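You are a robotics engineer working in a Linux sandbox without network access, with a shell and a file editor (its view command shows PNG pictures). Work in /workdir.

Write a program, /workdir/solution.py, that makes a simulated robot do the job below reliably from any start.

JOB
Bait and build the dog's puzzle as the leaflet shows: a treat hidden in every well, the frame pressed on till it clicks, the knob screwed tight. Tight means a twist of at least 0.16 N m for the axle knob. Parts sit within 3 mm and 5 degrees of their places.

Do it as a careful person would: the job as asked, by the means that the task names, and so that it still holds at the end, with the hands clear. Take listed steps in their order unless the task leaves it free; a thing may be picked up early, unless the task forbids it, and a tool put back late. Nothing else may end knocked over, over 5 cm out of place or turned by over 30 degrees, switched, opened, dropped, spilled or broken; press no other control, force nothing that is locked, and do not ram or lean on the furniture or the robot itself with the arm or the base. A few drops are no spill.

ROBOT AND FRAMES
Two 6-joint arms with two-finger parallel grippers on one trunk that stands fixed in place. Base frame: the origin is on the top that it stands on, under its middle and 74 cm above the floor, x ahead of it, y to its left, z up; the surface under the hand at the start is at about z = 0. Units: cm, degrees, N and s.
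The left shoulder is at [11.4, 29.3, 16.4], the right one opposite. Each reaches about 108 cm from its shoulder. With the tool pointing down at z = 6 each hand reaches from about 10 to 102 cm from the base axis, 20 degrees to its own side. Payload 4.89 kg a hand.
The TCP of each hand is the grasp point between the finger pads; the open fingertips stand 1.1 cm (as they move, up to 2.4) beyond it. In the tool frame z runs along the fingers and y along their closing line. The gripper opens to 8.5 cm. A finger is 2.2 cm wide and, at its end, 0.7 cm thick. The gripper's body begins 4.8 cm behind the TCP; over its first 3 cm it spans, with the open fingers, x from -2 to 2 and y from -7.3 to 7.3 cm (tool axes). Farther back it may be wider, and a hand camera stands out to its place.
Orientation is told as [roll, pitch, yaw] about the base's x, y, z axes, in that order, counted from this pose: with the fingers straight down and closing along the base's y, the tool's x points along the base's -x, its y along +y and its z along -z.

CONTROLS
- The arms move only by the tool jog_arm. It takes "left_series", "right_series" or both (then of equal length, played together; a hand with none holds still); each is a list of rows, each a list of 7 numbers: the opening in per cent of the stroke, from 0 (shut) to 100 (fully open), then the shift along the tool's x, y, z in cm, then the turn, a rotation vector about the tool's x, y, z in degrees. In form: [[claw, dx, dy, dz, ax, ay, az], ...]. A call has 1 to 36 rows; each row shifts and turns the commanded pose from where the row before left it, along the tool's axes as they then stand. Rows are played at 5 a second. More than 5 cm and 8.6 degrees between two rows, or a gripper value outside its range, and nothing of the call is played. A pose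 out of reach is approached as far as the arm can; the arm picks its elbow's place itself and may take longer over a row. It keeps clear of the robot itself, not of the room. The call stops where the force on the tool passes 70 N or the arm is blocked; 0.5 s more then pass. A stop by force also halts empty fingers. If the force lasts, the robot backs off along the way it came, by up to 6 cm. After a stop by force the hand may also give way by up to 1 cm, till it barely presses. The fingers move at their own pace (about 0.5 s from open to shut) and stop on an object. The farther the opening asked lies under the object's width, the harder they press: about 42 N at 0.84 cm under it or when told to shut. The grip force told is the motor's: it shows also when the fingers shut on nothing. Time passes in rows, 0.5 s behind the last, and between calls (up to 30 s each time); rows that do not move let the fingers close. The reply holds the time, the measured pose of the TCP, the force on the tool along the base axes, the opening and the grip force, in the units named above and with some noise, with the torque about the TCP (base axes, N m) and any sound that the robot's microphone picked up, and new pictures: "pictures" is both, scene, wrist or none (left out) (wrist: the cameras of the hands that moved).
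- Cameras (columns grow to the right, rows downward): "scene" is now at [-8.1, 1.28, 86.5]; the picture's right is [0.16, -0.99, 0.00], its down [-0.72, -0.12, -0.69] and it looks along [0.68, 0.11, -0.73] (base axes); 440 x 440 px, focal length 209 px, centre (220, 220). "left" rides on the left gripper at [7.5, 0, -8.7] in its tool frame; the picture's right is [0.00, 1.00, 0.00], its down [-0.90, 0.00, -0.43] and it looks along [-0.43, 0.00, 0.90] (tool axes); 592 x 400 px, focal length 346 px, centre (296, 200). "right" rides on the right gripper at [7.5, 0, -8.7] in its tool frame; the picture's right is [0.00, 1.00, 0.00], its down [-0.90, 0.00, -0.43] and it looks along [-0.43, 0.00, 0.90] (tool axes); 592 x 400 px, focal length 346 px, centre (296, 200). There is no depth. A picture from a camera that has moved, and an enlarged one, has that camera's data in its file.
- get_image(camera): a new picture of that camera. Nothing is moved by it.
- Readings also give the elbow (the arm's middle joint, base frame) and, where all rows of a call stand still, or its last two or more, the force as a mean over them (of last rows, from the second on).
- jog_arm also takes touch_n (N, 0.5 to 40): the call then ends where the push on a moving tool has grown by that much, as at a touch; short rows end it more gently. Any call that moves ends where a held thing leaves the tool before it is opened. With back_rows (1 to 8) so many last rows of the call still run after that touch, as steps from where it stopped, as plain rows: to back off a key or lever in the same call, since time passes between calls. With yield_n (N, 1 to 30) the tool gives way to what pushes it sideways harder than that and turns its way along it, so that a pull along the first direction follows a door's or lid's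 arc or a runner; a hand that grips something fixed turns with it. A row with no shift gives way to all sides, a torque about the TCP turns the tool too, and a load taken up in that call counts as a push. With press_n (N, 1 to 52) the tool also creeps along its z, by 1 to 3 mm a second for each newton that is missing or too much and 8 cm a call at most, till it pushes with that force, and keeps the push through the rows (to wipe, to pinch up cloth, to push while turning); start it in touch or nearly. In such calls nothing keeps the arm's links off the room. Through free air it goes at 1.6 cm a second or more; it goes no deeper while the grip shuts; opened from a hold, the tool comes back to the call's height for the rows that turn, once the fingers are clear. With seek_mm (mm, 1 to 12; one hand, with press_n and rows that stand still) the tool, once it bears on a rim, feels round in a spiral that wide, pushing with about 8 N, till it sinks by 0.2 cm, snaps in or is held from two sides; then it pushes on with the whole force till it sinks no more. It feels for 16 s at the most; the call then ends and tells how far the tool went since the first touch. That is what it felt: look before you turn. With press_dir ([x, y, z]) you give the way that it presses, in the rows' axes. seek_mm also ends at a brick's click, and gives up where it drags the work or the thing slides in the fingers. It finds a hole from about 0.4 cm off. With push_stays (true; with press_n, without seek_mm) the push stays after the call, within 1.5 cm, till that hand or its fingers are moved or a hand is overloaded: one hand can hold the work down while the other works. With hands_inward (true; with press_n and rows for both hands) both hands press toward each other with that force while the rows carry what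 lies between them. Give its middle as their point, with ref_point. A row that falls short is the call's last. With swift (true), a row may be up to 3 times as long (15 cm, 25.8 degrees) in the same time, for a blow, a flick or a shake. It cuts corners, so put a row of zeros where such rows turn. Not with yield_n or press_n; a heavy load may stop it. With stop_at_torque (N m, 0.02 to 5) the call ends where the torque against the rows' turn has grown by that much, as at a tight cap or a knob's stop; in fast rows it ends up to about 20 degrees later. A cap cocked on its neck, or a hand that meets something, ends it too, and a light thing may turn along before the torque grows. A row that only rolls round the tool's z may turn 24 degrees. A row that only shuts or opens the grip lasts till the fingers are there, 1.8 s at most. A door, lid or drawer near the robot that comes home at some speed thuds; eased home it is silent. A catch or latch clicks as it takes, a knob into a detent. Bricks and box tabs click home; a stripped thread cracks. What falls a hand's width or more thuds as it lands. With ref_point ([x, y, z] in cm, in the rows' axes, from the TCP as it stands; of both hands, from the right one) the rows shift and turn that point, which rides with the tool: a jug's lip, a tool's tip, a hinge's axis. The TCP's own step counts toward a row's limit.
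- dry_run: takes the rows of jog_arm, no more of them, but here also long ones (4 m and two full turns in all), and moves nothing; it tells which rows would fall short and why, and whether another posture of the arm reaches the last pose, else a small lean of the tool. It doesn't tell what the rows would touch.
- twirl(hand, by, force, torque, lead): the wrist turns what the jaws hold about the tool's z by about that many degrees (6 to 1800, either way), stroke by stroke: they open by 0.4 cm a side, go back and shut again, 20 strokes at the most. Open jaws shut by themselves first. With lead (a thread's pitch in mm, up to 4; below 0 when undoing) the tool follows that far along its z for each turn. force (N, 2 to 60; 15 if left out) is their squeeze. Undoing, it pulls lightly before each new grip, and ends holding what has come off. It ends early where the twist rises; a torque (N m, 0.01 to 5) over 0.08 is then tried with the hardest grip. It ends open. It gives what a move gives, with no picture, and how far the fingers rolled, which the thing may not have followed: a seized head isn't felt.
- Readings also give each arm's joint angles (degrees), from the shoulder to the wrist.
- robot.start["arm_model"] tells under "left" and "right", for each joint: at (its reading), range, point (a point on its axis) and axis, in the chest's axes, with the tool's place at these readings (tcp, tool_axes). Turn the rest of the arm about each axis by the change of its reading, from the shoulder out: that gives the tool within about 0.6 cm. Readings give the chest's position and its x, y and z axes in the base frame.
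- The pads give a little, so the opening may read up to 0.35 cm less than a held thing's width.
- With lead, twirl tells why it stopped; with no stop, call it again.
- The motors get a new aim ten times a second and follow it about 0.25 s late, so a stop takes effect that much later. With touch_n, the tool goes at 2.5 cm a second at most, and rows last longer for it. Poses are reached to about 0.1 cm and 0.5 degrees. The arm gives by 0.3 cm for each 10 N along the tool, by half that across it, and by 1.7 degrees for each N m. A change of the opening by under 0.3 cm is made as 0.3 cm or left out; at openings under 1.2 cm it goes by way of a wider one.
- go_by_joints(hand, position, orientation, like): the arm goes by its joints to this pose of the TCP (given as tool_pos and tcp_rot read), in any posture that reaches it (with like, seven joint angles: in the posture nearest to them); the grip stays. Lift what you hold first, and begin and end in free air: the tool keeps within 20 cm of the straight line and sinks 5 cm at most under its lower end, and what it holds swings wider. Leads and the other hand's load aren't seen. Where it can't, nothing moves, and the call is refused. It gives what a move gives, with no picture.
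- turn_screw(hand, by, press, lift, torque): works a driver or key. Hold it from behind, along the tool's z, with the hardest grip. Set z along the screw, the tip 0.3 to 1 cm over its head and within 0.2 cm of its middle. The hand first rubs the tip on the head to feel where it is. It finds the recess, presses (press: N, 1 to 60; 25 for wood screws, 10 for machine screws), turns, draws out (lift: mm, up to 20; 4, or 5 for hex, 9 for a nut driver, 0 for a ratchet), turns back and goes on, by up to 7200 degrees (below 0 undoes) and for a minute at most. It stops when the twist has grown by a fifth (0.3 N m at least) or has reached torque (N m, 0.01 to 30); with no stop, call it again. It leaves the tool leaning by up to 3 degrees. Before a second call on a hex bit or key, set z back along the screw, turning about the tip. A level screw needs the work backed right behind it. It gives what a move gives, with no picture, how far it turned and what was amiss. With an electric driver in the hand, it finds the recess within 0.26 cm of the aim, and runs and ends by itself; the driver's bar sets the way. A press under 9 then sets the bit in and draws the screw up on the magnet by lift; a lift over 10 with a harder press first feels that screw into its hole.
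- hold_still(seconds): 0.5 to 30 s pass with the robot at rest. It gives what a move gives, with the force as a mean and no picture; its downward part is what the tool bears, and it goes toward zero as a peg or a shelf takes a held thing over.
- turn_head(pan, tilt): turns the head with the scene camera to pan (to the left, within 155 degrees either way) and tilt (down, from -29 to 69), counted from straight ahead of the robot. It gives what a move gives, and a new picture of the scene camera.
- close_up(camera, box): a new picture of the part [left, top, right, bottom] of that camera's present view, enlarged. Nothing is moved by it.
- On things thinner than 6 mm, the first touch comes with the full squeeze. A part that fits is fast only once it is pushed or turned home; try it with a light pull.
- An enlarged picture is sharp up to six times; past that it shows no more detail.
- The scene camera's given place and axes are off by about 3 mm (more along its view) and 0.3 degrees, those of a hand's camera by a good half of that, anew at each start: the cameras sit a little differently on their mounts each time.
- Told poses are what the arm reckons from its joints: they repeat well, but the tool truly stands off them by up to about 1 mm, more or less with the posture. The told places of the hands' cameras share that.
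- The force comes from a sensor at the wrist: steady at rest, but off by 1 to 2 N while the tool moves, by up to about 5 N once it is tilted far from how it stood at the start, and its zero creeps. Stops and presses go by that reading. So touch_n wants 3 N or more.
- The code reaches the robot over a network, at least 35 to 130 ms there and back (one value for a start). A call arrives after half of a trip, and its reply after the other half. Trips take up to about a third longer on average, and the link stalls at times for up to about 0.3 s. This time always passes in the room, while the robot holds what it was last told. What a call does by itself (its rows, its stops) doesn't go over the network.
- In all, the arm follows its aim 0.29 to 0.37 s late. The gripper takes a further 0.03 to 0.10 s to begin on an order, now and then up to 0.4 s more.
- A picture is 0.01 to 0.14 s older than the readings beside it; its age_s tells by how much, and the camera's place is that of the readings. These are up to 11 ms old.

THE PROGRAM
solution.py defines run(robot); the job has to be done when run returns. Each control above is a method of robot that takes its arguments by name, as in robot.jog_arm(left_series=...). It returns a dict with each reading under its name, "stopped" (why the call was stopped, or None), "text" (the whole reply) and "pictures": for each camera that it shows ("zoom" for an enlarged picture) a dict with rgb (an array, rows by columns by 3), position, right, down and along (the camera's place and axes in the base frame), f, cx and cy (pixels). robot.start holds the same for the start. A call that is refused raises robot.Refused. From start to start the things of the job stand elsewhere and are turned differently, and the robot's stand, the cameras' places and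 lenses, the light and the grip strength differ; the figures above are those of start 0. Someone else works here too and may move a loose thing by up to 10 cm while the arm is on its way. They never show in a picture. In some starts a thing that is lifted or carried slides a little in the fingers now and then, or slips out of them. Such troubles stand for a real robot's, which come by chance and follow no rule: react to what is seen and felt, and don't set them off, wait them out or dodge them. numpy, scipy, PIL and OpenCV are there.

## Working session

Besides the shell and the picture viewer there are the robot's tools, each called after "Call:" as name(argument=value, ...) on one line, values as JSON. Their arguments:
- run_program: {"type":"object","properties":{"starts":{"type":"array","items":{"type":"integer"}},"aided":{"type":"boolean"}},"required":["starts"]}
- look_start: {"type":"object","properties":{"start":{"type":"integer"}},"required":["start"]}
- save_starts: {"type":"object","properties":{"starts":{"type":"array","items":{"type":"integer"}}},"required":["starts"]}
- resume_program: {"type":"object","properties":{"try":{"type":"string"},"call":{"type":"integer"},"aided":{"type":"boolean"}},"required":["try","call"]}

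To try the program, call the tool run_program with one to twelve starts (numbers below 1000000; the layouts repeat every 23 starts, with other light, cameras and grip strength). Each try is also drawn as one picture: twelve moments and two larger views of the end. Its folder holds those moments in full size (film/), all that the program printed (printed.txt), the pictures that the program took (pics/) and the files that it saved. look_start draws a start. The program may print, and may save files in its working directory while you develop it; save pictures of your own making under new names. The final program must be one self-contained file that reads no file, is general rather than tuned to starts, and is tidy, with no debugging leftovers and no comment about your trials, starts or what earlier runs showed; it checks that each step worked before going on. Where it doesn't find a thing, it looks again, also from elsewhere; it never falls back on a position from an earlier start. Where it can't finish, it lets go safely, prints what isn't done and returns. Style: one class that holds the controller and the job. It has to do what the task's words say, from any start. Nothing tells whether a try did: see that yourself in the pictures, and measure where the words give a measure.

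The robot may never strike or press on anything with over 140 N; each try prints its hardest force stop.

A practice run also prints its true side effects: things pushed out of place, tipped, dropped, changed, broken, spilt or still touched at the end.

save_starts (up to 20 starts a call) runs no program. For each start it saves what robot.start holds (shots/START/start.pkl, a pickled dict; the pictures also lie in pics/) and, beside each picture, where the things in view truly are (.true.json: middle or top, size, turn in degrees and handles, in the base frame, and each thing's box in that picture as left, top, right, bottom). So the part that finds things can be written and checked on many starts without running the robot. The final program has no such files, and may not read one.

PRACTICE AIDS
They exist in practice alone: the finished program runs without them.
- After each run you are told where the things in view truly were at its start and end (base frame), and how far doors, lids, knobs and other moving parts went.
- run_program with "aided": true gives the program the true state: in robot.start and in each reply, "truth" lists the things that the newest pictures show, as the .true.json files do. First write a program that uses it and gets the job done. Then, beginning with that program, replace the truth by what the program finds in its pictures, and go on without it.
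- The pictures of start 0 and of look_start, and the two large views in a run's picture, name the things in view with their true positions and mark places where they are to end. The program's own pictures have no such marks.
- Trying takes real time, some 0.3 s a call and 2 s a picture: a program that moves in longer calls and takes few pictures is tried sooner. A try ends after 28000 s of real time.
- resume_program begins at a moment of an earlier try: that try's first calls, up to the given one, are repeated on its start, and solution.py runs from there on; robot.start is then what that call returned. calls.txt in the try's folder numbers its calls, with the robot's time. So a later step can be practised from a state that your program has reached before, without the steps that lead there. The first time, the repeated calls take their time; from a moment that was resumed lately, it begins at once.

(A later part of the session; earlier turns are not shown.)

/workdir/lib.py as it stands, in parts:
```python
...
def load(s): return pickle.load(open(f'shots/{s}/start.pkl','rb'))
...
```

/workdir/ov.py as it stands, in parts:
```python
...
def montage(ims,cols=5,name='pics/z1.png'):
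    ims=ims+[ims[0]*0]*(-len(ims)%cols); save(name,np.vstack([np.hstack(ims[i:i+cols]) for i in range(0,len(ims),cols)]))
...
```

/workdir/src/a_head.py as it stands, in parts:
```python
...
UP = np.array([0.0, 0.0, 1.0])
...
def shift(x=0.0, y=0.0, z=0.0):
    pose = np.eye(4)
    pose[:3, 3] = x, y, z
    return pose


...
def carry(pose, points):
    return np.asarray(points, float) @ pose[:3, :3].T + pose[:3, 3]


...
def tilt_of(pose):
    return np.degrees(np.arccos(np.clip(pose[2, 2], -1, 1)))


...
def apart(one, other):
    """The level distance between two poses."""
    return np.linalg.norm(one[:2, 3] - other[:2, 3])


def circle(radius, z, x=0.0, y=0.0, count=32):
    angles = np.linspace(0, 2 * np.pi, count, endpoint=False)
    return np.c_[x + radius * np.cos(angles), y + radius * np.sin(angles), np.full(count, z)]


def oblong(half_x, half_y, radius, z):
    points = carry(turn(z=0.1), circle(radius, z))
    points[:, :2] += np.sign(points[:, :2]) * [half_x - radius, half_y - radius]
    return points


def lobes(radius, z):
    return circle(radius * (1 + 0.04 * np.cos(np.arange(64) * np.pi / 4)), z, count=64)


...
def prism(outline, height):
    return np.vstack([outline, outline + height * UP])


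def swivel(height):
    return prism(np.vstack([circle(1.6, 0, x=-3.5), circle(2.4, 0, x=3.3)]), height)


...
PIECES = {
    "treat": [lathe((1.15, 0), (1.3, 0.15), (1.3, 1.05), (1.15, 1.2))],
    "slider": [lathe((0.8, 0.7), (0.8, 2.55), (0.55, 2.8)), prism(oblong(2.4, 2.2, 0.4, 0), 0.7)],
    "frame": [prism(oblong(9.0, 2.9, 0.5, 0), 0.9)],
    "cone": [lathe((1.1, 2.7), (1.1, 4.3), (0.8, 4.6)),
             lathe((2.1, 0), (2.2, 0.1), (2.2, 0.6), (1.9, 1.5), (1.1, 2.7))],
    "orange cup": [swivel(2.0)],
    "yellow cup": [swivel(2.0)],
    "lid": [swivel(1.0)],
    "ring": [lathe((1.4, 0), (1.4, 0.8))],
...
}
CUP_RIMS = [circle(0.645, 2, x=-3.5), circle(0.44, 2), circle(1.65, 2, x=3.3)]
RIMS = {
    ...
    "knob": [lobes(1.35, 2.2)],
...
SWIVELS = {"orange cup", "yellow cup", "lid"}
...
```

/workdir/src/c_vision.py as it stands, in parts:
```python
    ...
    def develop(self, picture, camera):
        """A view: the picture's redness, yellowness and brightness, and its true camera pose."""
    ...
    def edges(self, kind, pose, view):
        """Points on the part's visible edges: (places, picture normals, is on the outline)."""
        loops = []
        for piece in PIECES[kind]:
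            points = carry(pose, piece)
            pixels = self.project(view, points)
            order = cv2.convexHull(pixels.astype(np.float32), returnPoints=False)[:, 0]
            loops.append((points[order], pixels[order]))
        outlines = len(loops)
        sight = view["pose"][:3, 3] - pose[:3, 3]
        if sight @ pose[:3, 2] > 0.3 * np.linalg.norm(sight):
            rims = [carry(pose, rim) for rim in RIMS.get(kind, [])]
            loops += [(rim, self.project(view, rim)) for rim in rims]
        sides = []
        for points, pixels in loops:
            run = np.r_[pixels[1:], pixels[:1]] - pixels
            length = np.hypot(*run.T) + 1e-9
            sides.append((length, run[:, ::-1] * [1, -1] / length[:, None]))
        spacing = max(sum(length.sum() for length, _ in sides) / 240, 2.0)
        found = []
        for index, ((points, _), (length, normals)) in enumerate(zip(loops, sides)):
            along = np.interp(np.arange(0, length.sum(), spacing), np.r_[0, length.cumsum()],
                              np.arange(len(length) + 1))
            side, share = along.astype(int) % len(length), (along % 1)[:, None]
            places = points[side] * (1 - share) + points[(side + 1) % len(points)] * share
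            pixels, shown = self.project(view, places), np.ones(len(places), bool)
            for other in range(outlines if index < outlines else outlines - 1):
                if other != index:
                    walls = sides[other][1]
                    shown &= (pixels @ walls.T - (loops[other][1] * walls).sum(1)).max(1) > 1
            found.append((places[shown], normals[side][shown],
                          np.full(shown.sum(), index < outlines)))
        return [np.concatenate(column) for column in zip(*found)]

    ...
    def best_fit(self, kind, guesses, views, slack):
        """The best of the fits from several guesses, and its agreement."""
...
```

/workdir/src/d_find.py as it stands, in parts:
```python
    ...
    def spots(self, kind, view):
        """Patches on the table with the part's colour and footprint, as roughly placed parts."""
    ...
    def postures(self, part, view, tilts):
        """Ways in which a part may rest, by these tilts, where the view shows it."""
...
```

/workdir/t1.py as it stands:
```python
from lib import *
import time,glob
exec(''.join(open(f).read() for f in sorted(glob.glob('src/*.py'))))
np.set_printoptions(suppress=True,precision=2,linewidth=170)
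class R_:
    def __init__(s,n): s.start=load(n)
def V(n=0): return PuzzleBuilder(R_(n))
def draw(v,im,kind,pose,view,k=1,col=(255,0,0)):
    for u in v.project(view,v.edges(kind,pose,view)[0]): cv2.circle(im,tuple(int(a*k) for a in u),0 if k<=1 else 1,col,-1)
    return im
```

View /workdir/pics/z1.png

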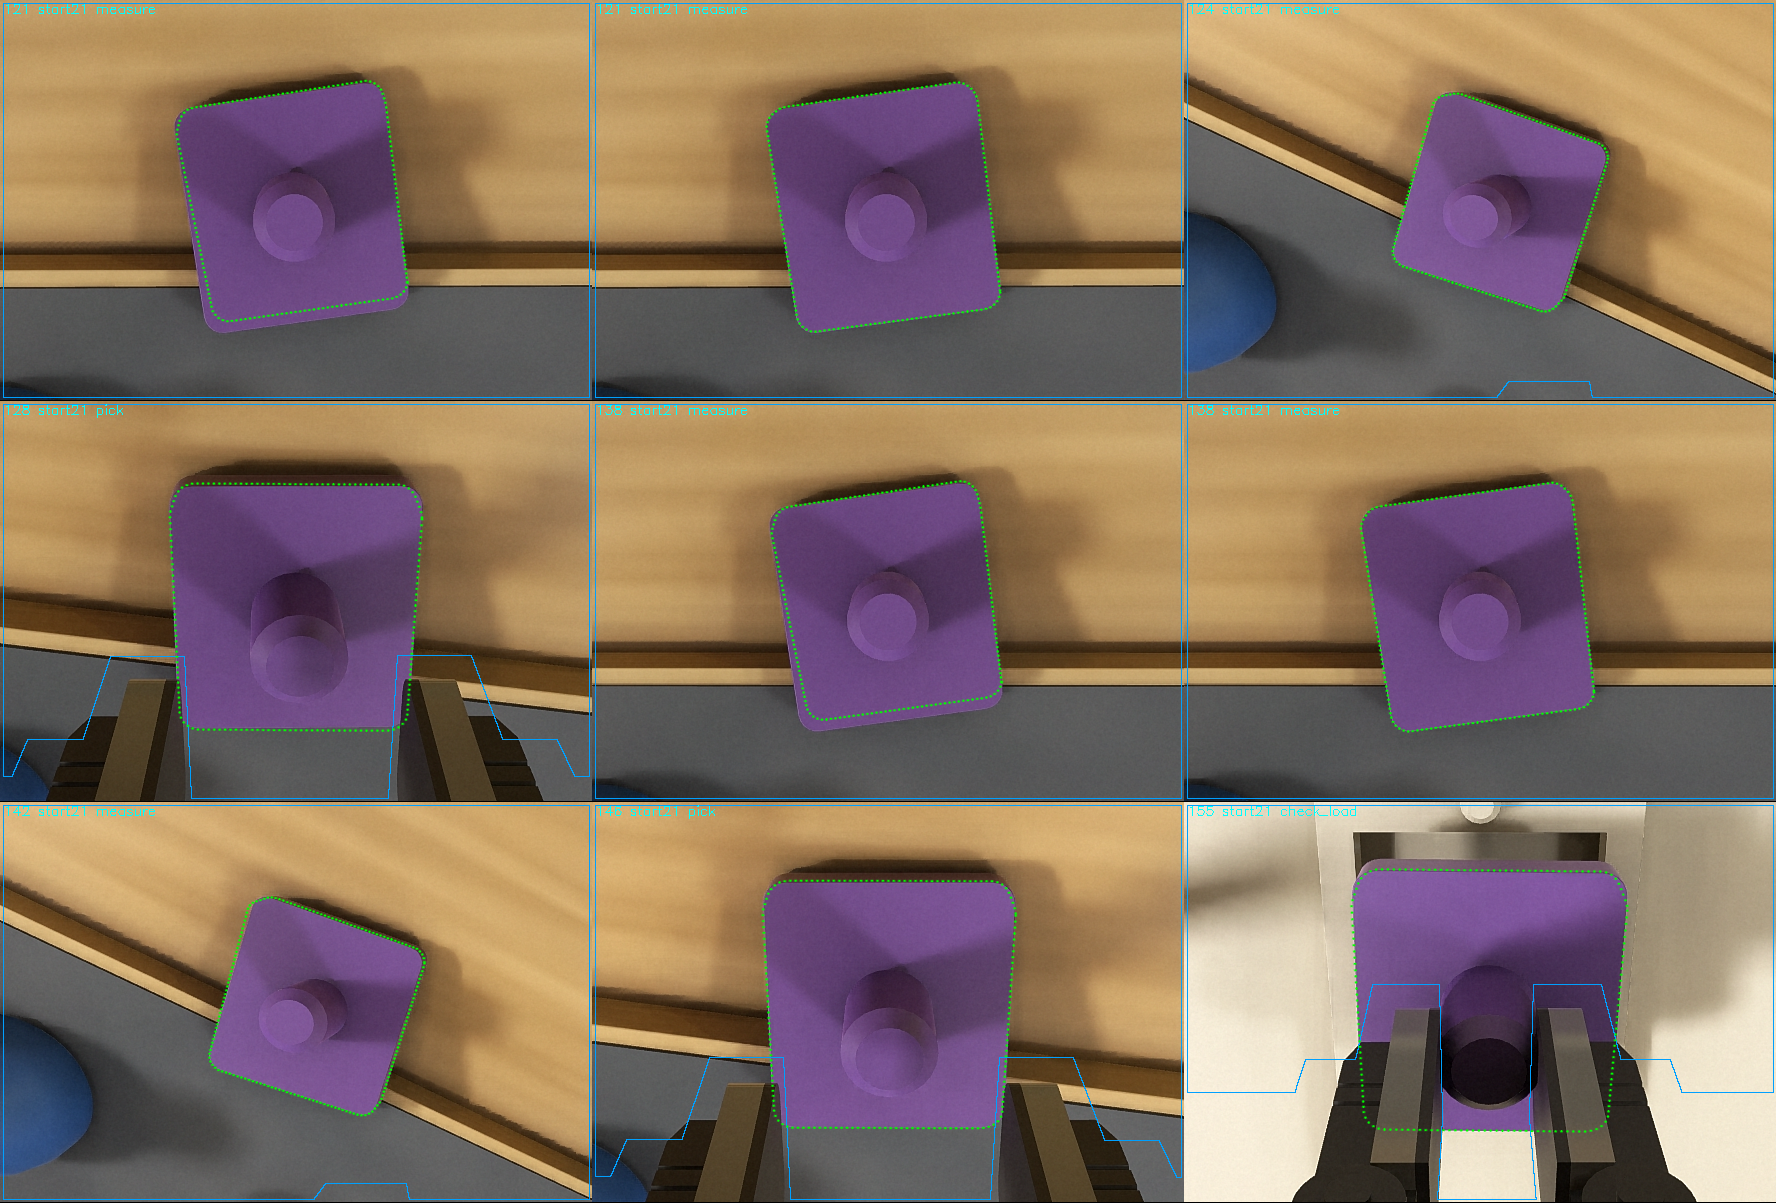

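```bash
cd /workdir && python3 - <<'E'
s=open('src/a_head.py').read()
a=s.index('CUP_RIMS ='); b=s.index('    "base": ([circle')
s=s[:a]+'''CUP_RIMS = [circle(0.645, 2, x=-3.5), circle(0.44, 2), circle(1.65, 2, x=3.3), swivel(2)]
RIMS = {
    "treat": [circle(1.15, 1.2)],
    "slider": [circle(0.55, 2.8), oblong(2.4, 2.2, 0.4, 0.7)],
    "frame": [oblong(7.0, 1.7, 0.5, 0.9), circle(0.36, 0.9, x=8.3), circle(0.36, 0.9, x=-8.3),
              oblong(9.0, 2.9, 0.5, 0.9)],
    "cone": [circle(0.8, 4.6)],
    "orange cup": CUP_RIMS,
    "yellow cup": CUP_RIMS,
    "lid": [circle(0.645, 1, x=-3.5), circle(0.44, 1), swivel(1)],
    "ring": [circle(0.63, 0.69), circle(1.35, 0.8)],
    "knob": [lobes(1.35, 2.2)],
    "pin": [circle(0.6, 8.2)],
'''+s[b:]
s=s.replace('''def swivel(height):
    return prism(np.vstack([circle(1.6, 0, x=-3.5), circle(2.4, 0, x=3.3)]), height)
''','''def swivel(z):
    points = np.vstack([circle(1.6, z, x=-3.5), circle(2.4, z, x=3.3)])
    return points[ConvexHull(points[:, :2]).vertices]
''').replace("[swivel(2.0)]","[prism(swivel(0), 2.0)]").replace("[swivel(1.0)]","[prism(swivel(0), 1.0)]")
open('src/a_head.py','w').write(s)
s=open('src/c_vision.py').read()
s=s.replace('''            for other in range(outlines if index < outlines else outlines - 1):
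                if other != index:
''','''            for other in range(outlines):
                if other != index and (index < outlines or tops[other] > tops[index] + 0.2):
''').replace('''        outlines = len(loops)
''','''        outlines = len(loops)
        tops = [points[:, 2].max() for points in PIECES[kind] + RIMS.get(kind, [])]
''')
open('src/c_vision.py','w').write(s)
E
cat > t9.py <<'E'
from ov import *
CAL=pickle.load(open('cal.pkl','rb'))
N={'swivel cup':'cup','swivel lid':'lid','lock pin':'pin','spacer ring':'ring','puzzle slider':'slider','hiding cone':'cone','round dog treat':'treat','axle knob':'knob','slider frame':'frame'}
ims={}; out={}
for s in (1,3,12,14,19,21):
    D=pickle.load(open(f'runs/009_start{s}/data.pkl','rb')); v=V(s); v.mat=shift(*D['B']+[3,0,1])
    for h,t,ps in D['parts']:
        v.mount[h],v.grey[h],v.base=CAL[s,h]; vs=[]
        for p in ps: v.now=p['read']; vs.append(v.develop(p,h))
        k=N[t['name']]; c=[q for kk in (['orange cup','yellow cup'] if k=='cup' else [k]) for q in v.spots(kk,vs[0]) if apart(q.pose,shift(*t['centre']))<2.5]
        if not c: out.setdefault(k,[]).append(f'{s}:none'); continue
        q=max(c,key=lambda q:q.score); k=q.kind
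        _,a0=v.best_fit(k,v.postures(q,vs[1],[0]),vs[1:2],(1,1,.03,.1,.1,20))
        pose,a=v.best_fit(k,v.postures(q,vs[1],[0] if t['tilt']<3 else (0,10,25) if k in SWIVELS else (0,15,35,55,95)),vs[1:],(1,1,1,20,20,20))
        e=carry(pose,UP*t['size'][2]/2)-t['centre']
        out.setdefault(k,[]).append('%d:s%.2f a%.2f/%.2f t%d/%.0f dz%.2f'%(s,q.score,a0,a,t['tilt'],tilt_of(pose),e[2]))
        if t['tilt']<3: ims[k]=draw(v,ps[2]['rgb'].copy(),k,pose,vs[2],col=(255,0,255) if k in('treat','orange cup','yellow cup','lid','ring') else (255,255,0))
for k,o in out.items(): print(k,' | '.join(o))
montage([ims[k] for k in ims if k!='yellow cup'],3)
E
python3 t9.py
```

```text
orange cup 1:s0.33 a0.67/0.76 t0/2 dz0.15 | 3:s0.55 a0.27/0.31 t11/9 dz-0.04 | 12:s0.41 a0.21/0.29 t10/12 dz-0.18 | 14:s0.44 a0.11/0.27 t9/35 dz1.81 | 19:s0.47 a0.40/0.80 t9/10 dz-0.08 | 21:s0.43 a0.42/0.67 t10/10 dz0.10
yellow cup 1:s0.76 a0.64/0.74 t0/2 dz0.23 | 3:s0.73 a0.71/0.75 t0/1 dz0.17 | 12:s0.75 a0.65/0.71 t0/2 dz0.24 | 14:s0.74 a0.58/0.72 t0/2 dz0.30 | 19:s0.76 a0.63/0.74 t0/2 dz0.24 | 21:s0.87 a0.71/0.75 t0/2 dz0.16
lid 1:s0.69 a0.69/0.73 t0/2 dz0.19 | 3:s0.79 a0.71/0.83 t0/2 dz0.29 | 12:s0.79 a0.69/0.81 t0/1 dz0.20 | 14:s0.78 a0.68/0.78 t0/2 dz0.29 | 19:s0.73 a0.71/0.81 t0/2 dz0.18 | 21:s0.77 a0.65/0.80 t0/2 dz0.31
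pin 1:s0.87 a0.74/0.75 t0/2 dz-0.06 | 3:s0.86 a0.73/0.73 t0/3 dz0.03 | 12:s0.85 a0.74/0.76 t0/2 dz-0.02 | 14:s0.90 a0.72/0.75 t0/3 dz0.03 | 19:s0.85 a0.72/0.76 t0/3 dz-0.02 | 21:s0.86 a0.72/0.74 t0/3 dz0.06
ring 1:s0.70 a0.69/0.64 t0/10 dz-0.08 | 3:s0.63 a0.70/0.75 t0/6 dz0.11 | 12:s0.69 a0.70/0.72 t0/7 dz0.08 | 14:s0.78 a0.47/0.67 t35/28 dz0.18 | 19:s0.70 a0.39/0.73 t36/127 dz-0.23 | 21:s0.61 a0.74/0.57 t0/11 dz0.21
slider 1:s0.89 a0.91/0.88 t0/0 dz0.03 | 3:s0.88 a0.54/0.95 t17/162 dz-1.92 | 12:s0.89 a0.94/0.90 t0/0 dz-0.03 | 14:s0.97 a0.93/0.92 t0/0 dz0.04 | 19:s0.91 a0.93/0.91 t0/0 dz0.02 | 21:s0.89 a0.46/0.86 t15/15 dz0.04
cone 1:s0.90 a0.41/0.70 t28/28 dz0.16 | 3:s0.76 a0.26/0.82 t46/46 dz0.03 | 12:s0.83 a0.64/0.67 t0/2 dz0.43 | 12:s0.87 a0.36/0.61 t16/37 dz-0.44 | 14:s0.86 a0.67/0.67 t0/1 dz0.39 | 19:s0.84 a0.67/0.66 t0/1 dz0.39 | 21:s0.86 a0.69/0.70 t0/2 dz0.43
treat 1:s0.58 a0.19/0.51 t90/109 dz0.13 | 1:s0.76 a0.46/0.94 t33/151 dz0.11 | 1:s0.72 a0.34/0.85 t52/131 dz-0.16 | 1:s0.72 a0.34/0.97 t50/131 dz-0.17 | 3:s0.80 a0.82/0.61 t0/11 dz0.17 | 12:s0.77 a0.82/0.63 t0/11 dz0.10 | 14:s0.78 a0.73/0.63 t0/12 dz0.24 | 14:s0.50 a0.25/0.83 t93/87 dz-0.13 | 14:s0.75 a0.38/0.95 t42/139 dz-0.13 | 14:s0.50 a0.29/0.84 t92/93 dz-0.30 | 14:s0.51 a0.28/0.84 t92/93 dz-0.14 | 14:s0.52 a0.28/0.75 t92/85 dz-0.19 | 14:s0.51 a0.26/0.85 t91/86 dz-0.02 | 19:s0.80 a0.84/0.62 t0/12 dz0.41 | 19:s0.68 a0.41/0.66 t32/25 dz-0.19 | 21:s0.74 a0.80/0.60 t0/11 dz0.29
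knob 19:s0.42 a0.72/0.70 t0/2 dz-0.20 | 21:s0.36 a0.70/0.67 t0/2 dz-0.21
frame 21:s0.72 a0.76/0.74 t0/1 dz-0.09
```

View /workdir/pics/z1.png

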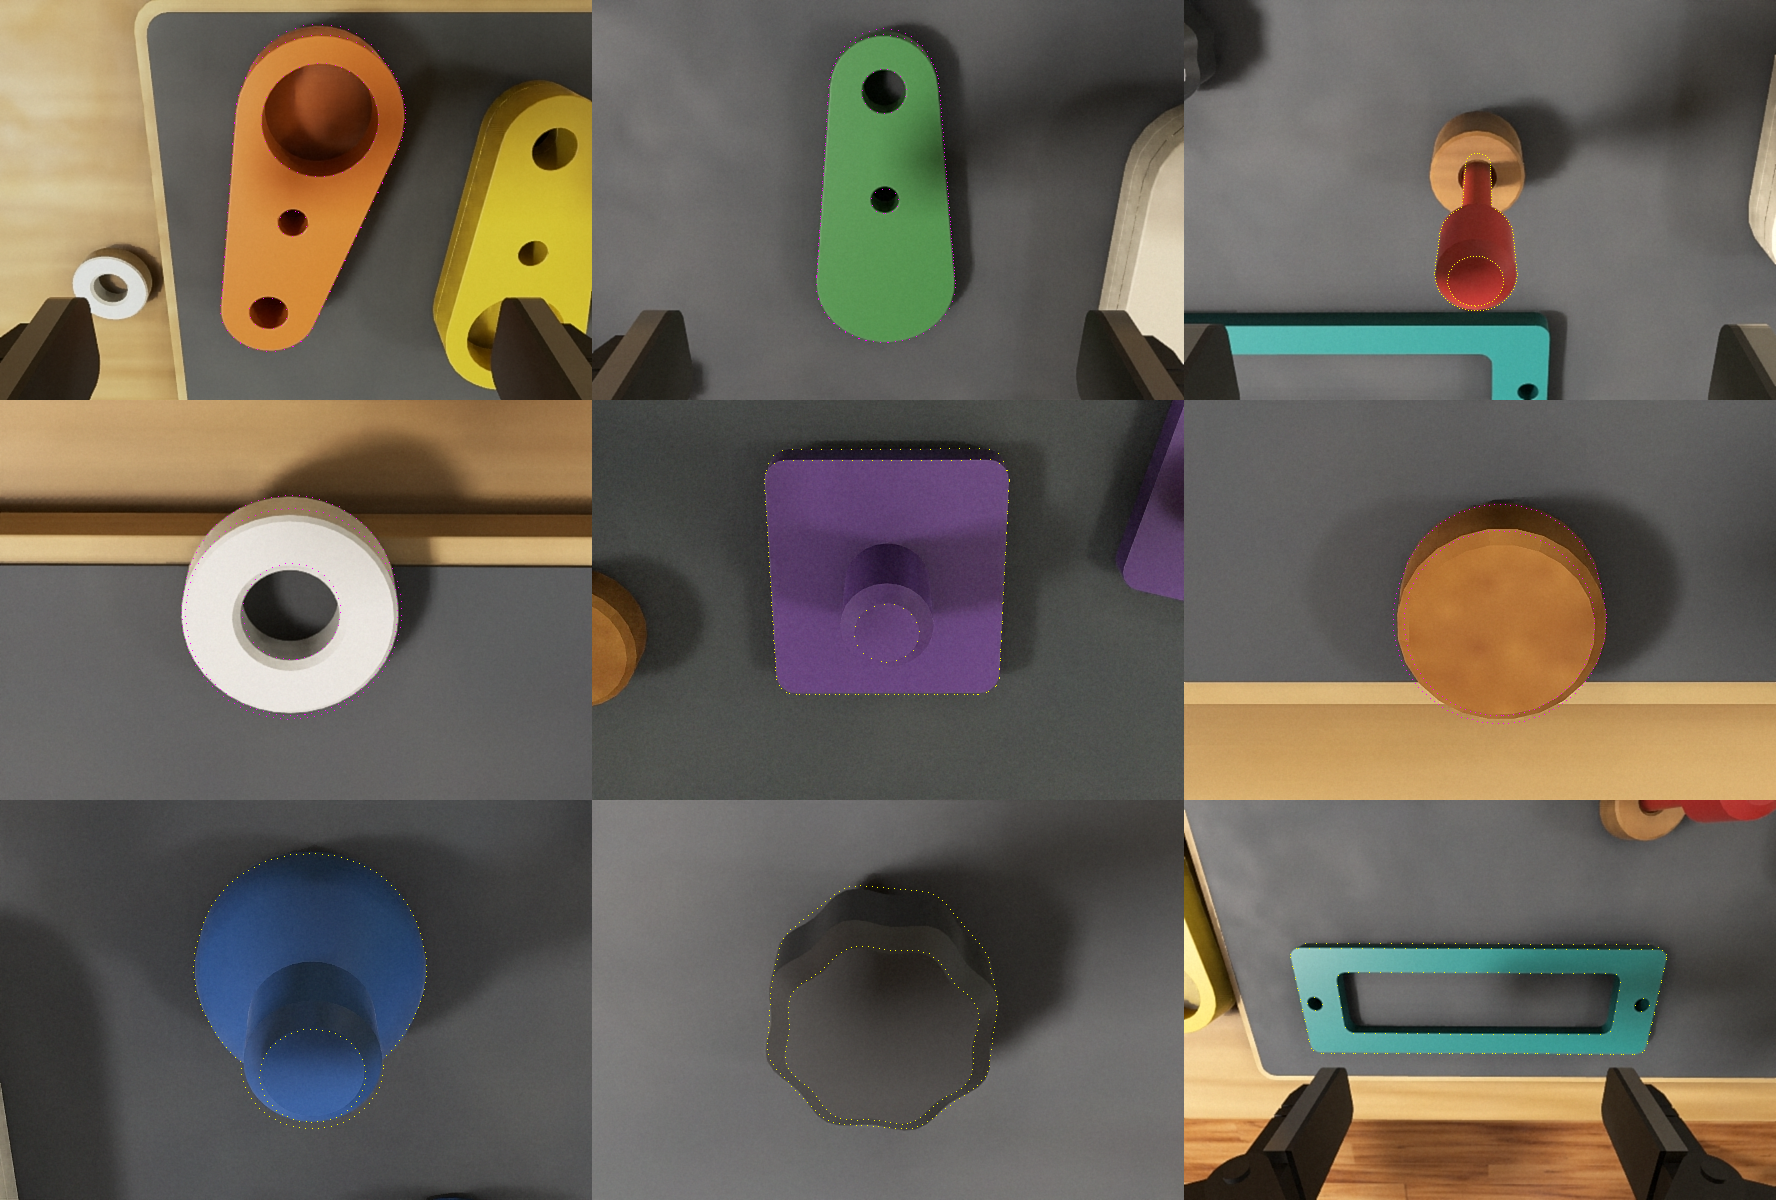

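```bash
cd /workdir && ls && wc -l src/*.py
```

```text
base_x.py
cal.pkl
dbg.py
easels.pkl
exp.py
grid.py
lg.sh
lib.py
meas.py
mk.py
mont.py
ov.py
pics
runs
shots
solution.py
src
start0
t1.py
t2.py
t3.py
t4.py
t5.py
t6.py
t7.py
t8.py
t9.py
  209 src/a_head.py
   92 src/b_motion.py
  231 src/c_vision.py
  254 src/d_find.py
  128 src/e_plan.py
  200 src/f_job.py
 1114 total
```

```bash
cd /workdir && cat src/a_head.py src/b_motion.py
```

```text
"""Baits and builds the dog's puzzle in the order of its leaflet.

Lengths are in cm, angles in degrees, poses are 4 x 4 matrices in the robot's base frame.
Every part is found by its colour, measured by fitting its outline to pictures, and
measured again in the hand and in its place.
"""
from collections import namedtuple
from itertools import product

import cv2
import numpy as np
from scipy.optimize import least_squares
from scipy.spatial import ConvexHull
from scipy.spatial.transform import Rotation

UP = np.array([0.0, 0.0, 1.0])
FINGERS_DOWN = np.diag([-1.0, 1.0, -1.0, 1.0])
CORNERS = np.array(list(product((-1, 1), repeat=3)))
LATTICE = np.array(list(product(np.linspace(-1, 1, 9), (-1, 0, 1), np.linspace(-1, 1, 9))))


def shift(x=0.0, y=0.0, z=0.0):
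    pose = np.eye(4)
    pose[:3, 3] = x, y, z
    return pose


def turn(x=0.0, y=0.0, z=0.0):
    """The turn by a rotation vector."""
    pose = np.eye(4)
    pose[:3, :3] = cv2.Rodrigues(np.radians([x, y, z]))[0]
    return pose


def inverse(pose):
    return np.linalg.inv(pose)


def carry(pose, points):
    return np.asarray(points, float) @ pose[:3, :3].T + pose[:3, 3]


def turned_about(pose, point, rotation):
    return shift(*point) @ turn(*rotation) @ shift(*-np.asarray(point)) @ pose


def rotation_of(pose):
    return Rotation.from_matrix(pose[:3, :3]).as_rotvec(degrees=True)


def swing(start, end):
    """The rotation vector of the shortest turn from one direction to another."""
    axis = np.cross(start, end)
    size = np.linalg.norm(axis)
    return np.degrees(np.arctan2(size, np.dot(start, end))) * axis / max(size, 1e-12)


def angle_between(one, other):
    return np.linalg.norm(swing(one, other))


def tilt_of(pose):
    return np.degrees(np.arccos(np.clip(pose[2, 2], -1, 1)))


def yaw_of(pose):
    return np.degrees(np.arctan2(pose[1, 0] - pose[0, 1], pose[0, 0] + pose[1, 1]))


def wrap(angle, period=360.0):
    return (angle + period / 2) % period - period / 2


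def apart(one, other):
    """The level distance between two poses."""
    return np.linalg.norm(one[:2, 3] - other[:2, 3])


def circle(radius, z, x=0.0, y=0.0, count=32):
    angles = np.linspace(0, 2 * np.pi, count, endpoint=False)
    return np.c_[x + radius * np.cos(angles), y + radius * np.sin(angles), np.full(count, z)]


def oblong(half_x, half_y, radius, z):
    points = carry(turn(z=0.1), circle(radius, z))
    points[:, :2] += np.sign(points[:, :2]) * [half_x - radius, half_y - radius]
    return points


def lobes(radius, z):
    return circle(radius * (1 + 0.04 * np.cos(np.arange(64) * np.pi / 4)), z, count=64)


def lathe(*profile, section=circle):
    return np.vstack([section(radius, z) for radius, z in profile])


def prism(outline, height):
    return np.vstack([outline, outline + height * UP])


def swivel(z):
    points = np.vstack([circle(1.6, z, x=-3.5), circle(2.4, z, x=3.3)])
    return points[ConvexHull(points[:, :2]).vertices]


def skin(corners):
    """Points all over the convex hull of the corners."""
    faces = corners[ConvexHull(corners).simplices]
    points = np.linspace(faces, np.roll(faces, 1, axis=1), 32).reshape(-1, 3)
    return points[np.unique(np.round(points / 0.3), axis=0, return_index=True)[1]]


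# Places on the puzzle's base, from the middle of its top face.
AXLE, PIN_HOLE, SWIVEL_WELL = (-5.2, -9.0), (-1.7, -9.0), (1.6, -9.0)
SLIDER_WELLS = [(-5.0, 0.0), (5.0, 0.0)]
CONE_WELLS = [(5.8, 8.2), (0.0, 10.8), (-5.8, 8.2)]
MAT_TOP, BASE_TOP, RAIL_HEIGHT, AXLE_HEIGHT = 1.0, 3.2, 0.8, 7.2
MAT_HALF, BASE_HALF = (17.0, 43.0), (9.5, 14.5)
TABLE = np.array([(x, y, -MAT_TOP) for x in (-38, 21) for y in (-60, 60)])
IRONING_BOARD_Y, IRONING_BOARD_TOP = -56.0, 15.0
EASEL_HALF, EASEL_HEIGHT, EASEL_LEAN, EASEL_DEPTH = 21.0, 26.3, 14.8, 18.3

# A shape is made of convex pieces, listed from the top down, and of rims: sharp edges that
# show from above. Its origin is the middle of its underside.
PIECES = {
    "treat": [lathe((1.15, 0), (1.3, 0.15), (1.3, 1.05), (1.15, 1.2))],
    "slider": [lathe((0.8, 0.7), (0.8, 2.55), (0.55, 2.8)), prism(oblong(2.4, 2.2, 0.4, 0), 0.7)],
    "frame": [prism(oblong(9.0, 2.9, 0.5, 0), 0.9)],
    "cone": [lathe((1.1, 2.7), (1.1, 4.3), (0.8, 4.6)),
             lathe((2.1, 0), (2.2, 0.1), (2.2, 0.6), (1.9, 1.5), (1.1, 2.7))],
    "orange cup": [prism(swivel(0), 2.0)],
    "yellow cup": [prism(swivel(0), 2.0)],
    "lid": [prism(swivel(0), 1.0)],
    "ring": [lathe((1.4, 0), (1.4, 0.8))],
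    "knob": [lathe((1.4, 0), (1.635, 0.3), (1.635, 1.8), (1.35, 2.2), section=lobes)],
    "pin": [lathe((0.9, 6.0), (0.9, 7.9), (0.6, 8.2)), lathe((0.25, 0), (0.4, 0.25), (0.4, 6.0))],
    "holder": [lathe((1.4, 0), (1.4, 2.2))],
    "axle": [lathe((0.6, 0), (0.6, 5.8), (0.4, AXLE_HEIGHT))],
    "rail": [prism(oblong(9.0, 2.9, 0.5, 0), RAIL_HEIGHT)],
    "base": [prism(oblong(*BASE_HALF, 2.3, -2.2), 2.2)],
    "mat": [oblong(16.55, 42.55, 0.2, 0)],
    "easel": [np.array([(x, y, z) for x, z in ((0, 0.4), (-EASEL_LEAN, EASEL_HEIGHT))
                        for y in (-EASEL_HALF, EASEL_HALF)]),
              np.array([(x, y, 0.2) for x in (-1, -EASEL_DEPTH)
                        for y in (-EASEL_HALF, EASEL_HALF)])],
}
CUP_RIMS = [circle(0.645, 2, x=-3.5), circle(0.44, 2), circle(1.65, 2, x=3.3), swivel(2)]
RIMS = {
    "treat": [circle(1.15, 1.2)],
    "slider": [circle(0.55, 2.8), oblong(2.4, 2.2, 0.4, 0.7)],
    "frame": [oblong(7.0, 1.7, 0.5, 0.9), circle(0.36, 0.9, x=8.3), circle(0.36, 0.9, x=-8.3),
              oblong(9.0, 2.9, 0.5, 0.9)],
    "cone": [circle(0.8, 4.6)],
    "orange cup": CUP_RIMS,
    "yellow cup": CUP_RIMS,
    "lid": [circle(0.645, 1, x=-3.5), circle(0.44, 1), swivel(1)],
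    "ring": [circle(0.63, 0.69), circle(1.35, 0.8)],
    "knob": [lobes(1.35, 2.2)],
    "pin": [circle(0.6, 8.2)],
    "base": ([circle(1.63, 0, *well) for well in SLIDER_WELLS + [SWIVEL_WELL]]
             + [circle(2.26, 0, *well) for well in CONE_WELLS] + [circle(0.42, 0, *PIN_HOLE)]),
}
SKINS = {kind: np.vstack([skin(piece) for piece in pieces])
         for kind, pieces in PIECES.items() if kind not in ("base", "mat", "easel")}
SKINS["easel"] = np.array(
    [(-0.4 - EASEL_LEAN * up, y, EASEL_HEIGHT * up)
     for up in np.linspace(0, 1, 21) for y in np.linspace(-EASEL_HALF, EASEL_HALF, 29)]
    + [(-EASEL_DEPTH + 3.3 * up, y, 25 * up) for up in np.linspace(0, 1, 21) for y in (-12.6, 12.6)])

# count: how many there are; symmetry: the least turn that leaves it alike; level: the height of
# what shows most from above. The fingers take it at `grip` (x, and the height of their tips),
# where it is `width` across, closing along its y or turned from that by steps of `grip_step`.
Kind = namedtuple("Kind", "count symmetry level width grip grip_step")
ROUND = 15
KINDS = {
    "cone": Kind(3, ROUND, 1.3, 2.2, (0, 2.9), ROUND),
    "slider": Kind(2, 180, 0.6, 1.6, (0, 1.1), 90),
    "frame": Kind(1, 180, 0.6, 5.8, (0, 0.18), 180),
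    "lid": Kind(1, 360, 0.6, 4.05, (-1, 0.2), 180),
    "yellow cup": Kind(1, 360, 1.2, 4.05, (-1, 0.4), 180),
    "orange cup": Kind(1, 360, 1.2, 4.05, (-1, 0.4), 180),
    "pin": Kind(1, ROUND, 7.1, 1.8, (0, 6.2), ROUND),
    "treat": Kind(8, ROUND, 0.7, 2.6, (0, 0.35), ROUND),
    "ring": Kind(1, ROUND, 0.6, 2.8, (0, 0.18), ROUND),
    "knob": Kind(1, 45, 1.6, 3.25, (0, 0.45), 45),
}
PLAIN = {"ring", "knob"}
SWIVELS = {"orange cup", "yellow cup", "lid"}
TWO_SIDED = {"ring", "treat"}
Part = namedtuple("Part", "kind pose score", defaults=[1.0])
Load = namedtuple("Load", "kind in_hand")

SIDE = {"left": 1, "right": -1}
PARKED = {"left": shift(30, 27.5, 36) @ FINGERS_DOWN, "right": shift(36, -32, 34) @ FINGERS_DOWN}
FULL_OPENING = 8.5
# The knuckles, the gripper's body and the camera in the tool's frame: (middle, half size).
HAND_BOXES = [((0, 0, -7.2), (2, 6.2, 2.4)), ((0, 0, -18.2), (4, 4, 10.4)),
              ((7, 0, -10.4), (3.5, 2.8, 3))]
TIGHT_TWIST = 0.16


class Unfinished(Exception):
    """A step of the job can't be done."""


class PuzzleBuilder:
    """Moves the arms, reads the pictures and builds the puzzle."""

    def __init__(self, robot):
        self.robot = robot
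        self.now = dict(robot.start)
        self.opening = {hand: FULL_OPENING for hand in SIDE}
        self.mount = {camera: np.eye(4) for camera in ("scene", *SIDE)}
        self.grey = {camera: np.log([101.0, 99.0, 96.0]) for camera in self.mount}
        self.wide = {camera: self.develop(robot.start["pictures"][camera], camera)
                     for camera in self.mount}
        self.hand = "right"
        self.at_rest = True
        self.base = self.mat = self.easel = self.easel_home = self.holder = self.load = None
        self.loose, self.mistaken = [], []
        self.placed = [Part("axle", shift(*AXLE)), Part("rail", shift())]

    # ------------------------------------------------------------------ motion

    def call(self, control, **arguments):
        reply = getattr(self.robot, control)(**arguments)
        self.now.update(reply)
        self.at_rest = control == "hold_still"
        return reply

    def rest(self):
        if not self.at_rest:
            self.call("hold_still", seconds=0.5)

    def reading(self, name):
        return np.array(self.now[f"{self.hand}_{name}"])

    def tool(self, hand=None):
        hand = hand or self.hand
        pose = shift(*self.now[hand + "_tool_pos"])
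        pose[:3, :3] = Rotation.from_euler("xyz", self.now[hand + "_tcp_rot"], True).as_matrix()
        return pose @ FINGERS_DOWN

    def heading(self, pose):
        """The direction in which the arm points when its tool has this pose."""
        side = SIDE[self.hand]
        x, y = carry(pose, -24.2 * UP)[:2] - [6, 42 * side]
        return np.degrees(np.arctan2(y, x) + side * np.arcsin(13.4 / max(np.hypot(x, y), 13.4)))

    def stance(self, pose):
        """The tool's place, lean and yaw; the yaw is counted as the wrist has to turn."""
        heading = self.heading(pose)
        return np.r_[pose[:3, 3], swing(UP, -pose[:3, 2])[:2],
                     heading + wrap(yaw_of(pose @ FINGERS_DOWN) - heading)]

    def path(self, start, goal, stride):
        first, last = self.stance(start), self.stance(goal)
        count = max(np.linalg.norm((last - first)[:3]) / stride,
                    np.linalg.norm((last - first)[3:]) / 8)
        return [shift(*at[:3]) @ turn(*at[3:5]) @ turn(z=at[5]) @ FINGERS_DOWN
                for at in np.linspace(first, last, int(count) + 2)]

    def jog(self, steps, **options):
        claw = 100 * float(np.clip(self.opening[self.hand] / FULL_OPENING, 0, 1))
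        rows = [[claw, *step[:3, 3].tolist(), *rotation_of(step).tolist()] for step in steps]
        return self.call("jog_arm", **{self.hand + "_series": rows}, **options)

    def move(self, goal, stride=4.0, **options):
        """Moves the tool straight to the goal; tells whether nothing stopped it."""
        poses = self.path(self.tool(), goal, stride)
        steps = [inverse(one) @ other for one, other in zip(poses, poses[1:])]
        return not any(self.jog(steps[first:first + 36], **options)["stopped"]
                       for first in range(0, len(steps), 36))

    def rise(self, height, stride=2.0):
        self.move(shift(z=height) @ self.tool(), stride)

    def set_opening(self, width):
        self.opening[self.hand] = width
        self.jog([np.eye(4)] * 2)

    def travel(self, goal):
        """Goes up, across and down to the goal, as low as the things in between allow."""
        start = self.tool()
        things = self.obstacles()
        width = max(self.reading("width"), self.opening[self.hand])
        for level in max(start[2, 3], goal[2, 3]) + np.arange(16):
            over = [shift(z=level - pose[2, 3]) @ pose for pose in (start, goal)]
            if all(min(self.gaps(pose, width, things)) > 0.8 for pose in self.path(*over, 1.5)):
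                break
        legs = [over[0]] * int(level > start[2, 3]) + [over[1]] + [goal] * int(level > goal[2, 3])
        if not all(self.move(leg) for leg in legs):
            raise Unfinished("the arm was stopped on its way")

    def use(self, hand):
        """Parks the working hand if the other one is wanted."""
        if hand != self.hand:
            self.travel(PARKED[self.hand])
            self.hand = hand
```

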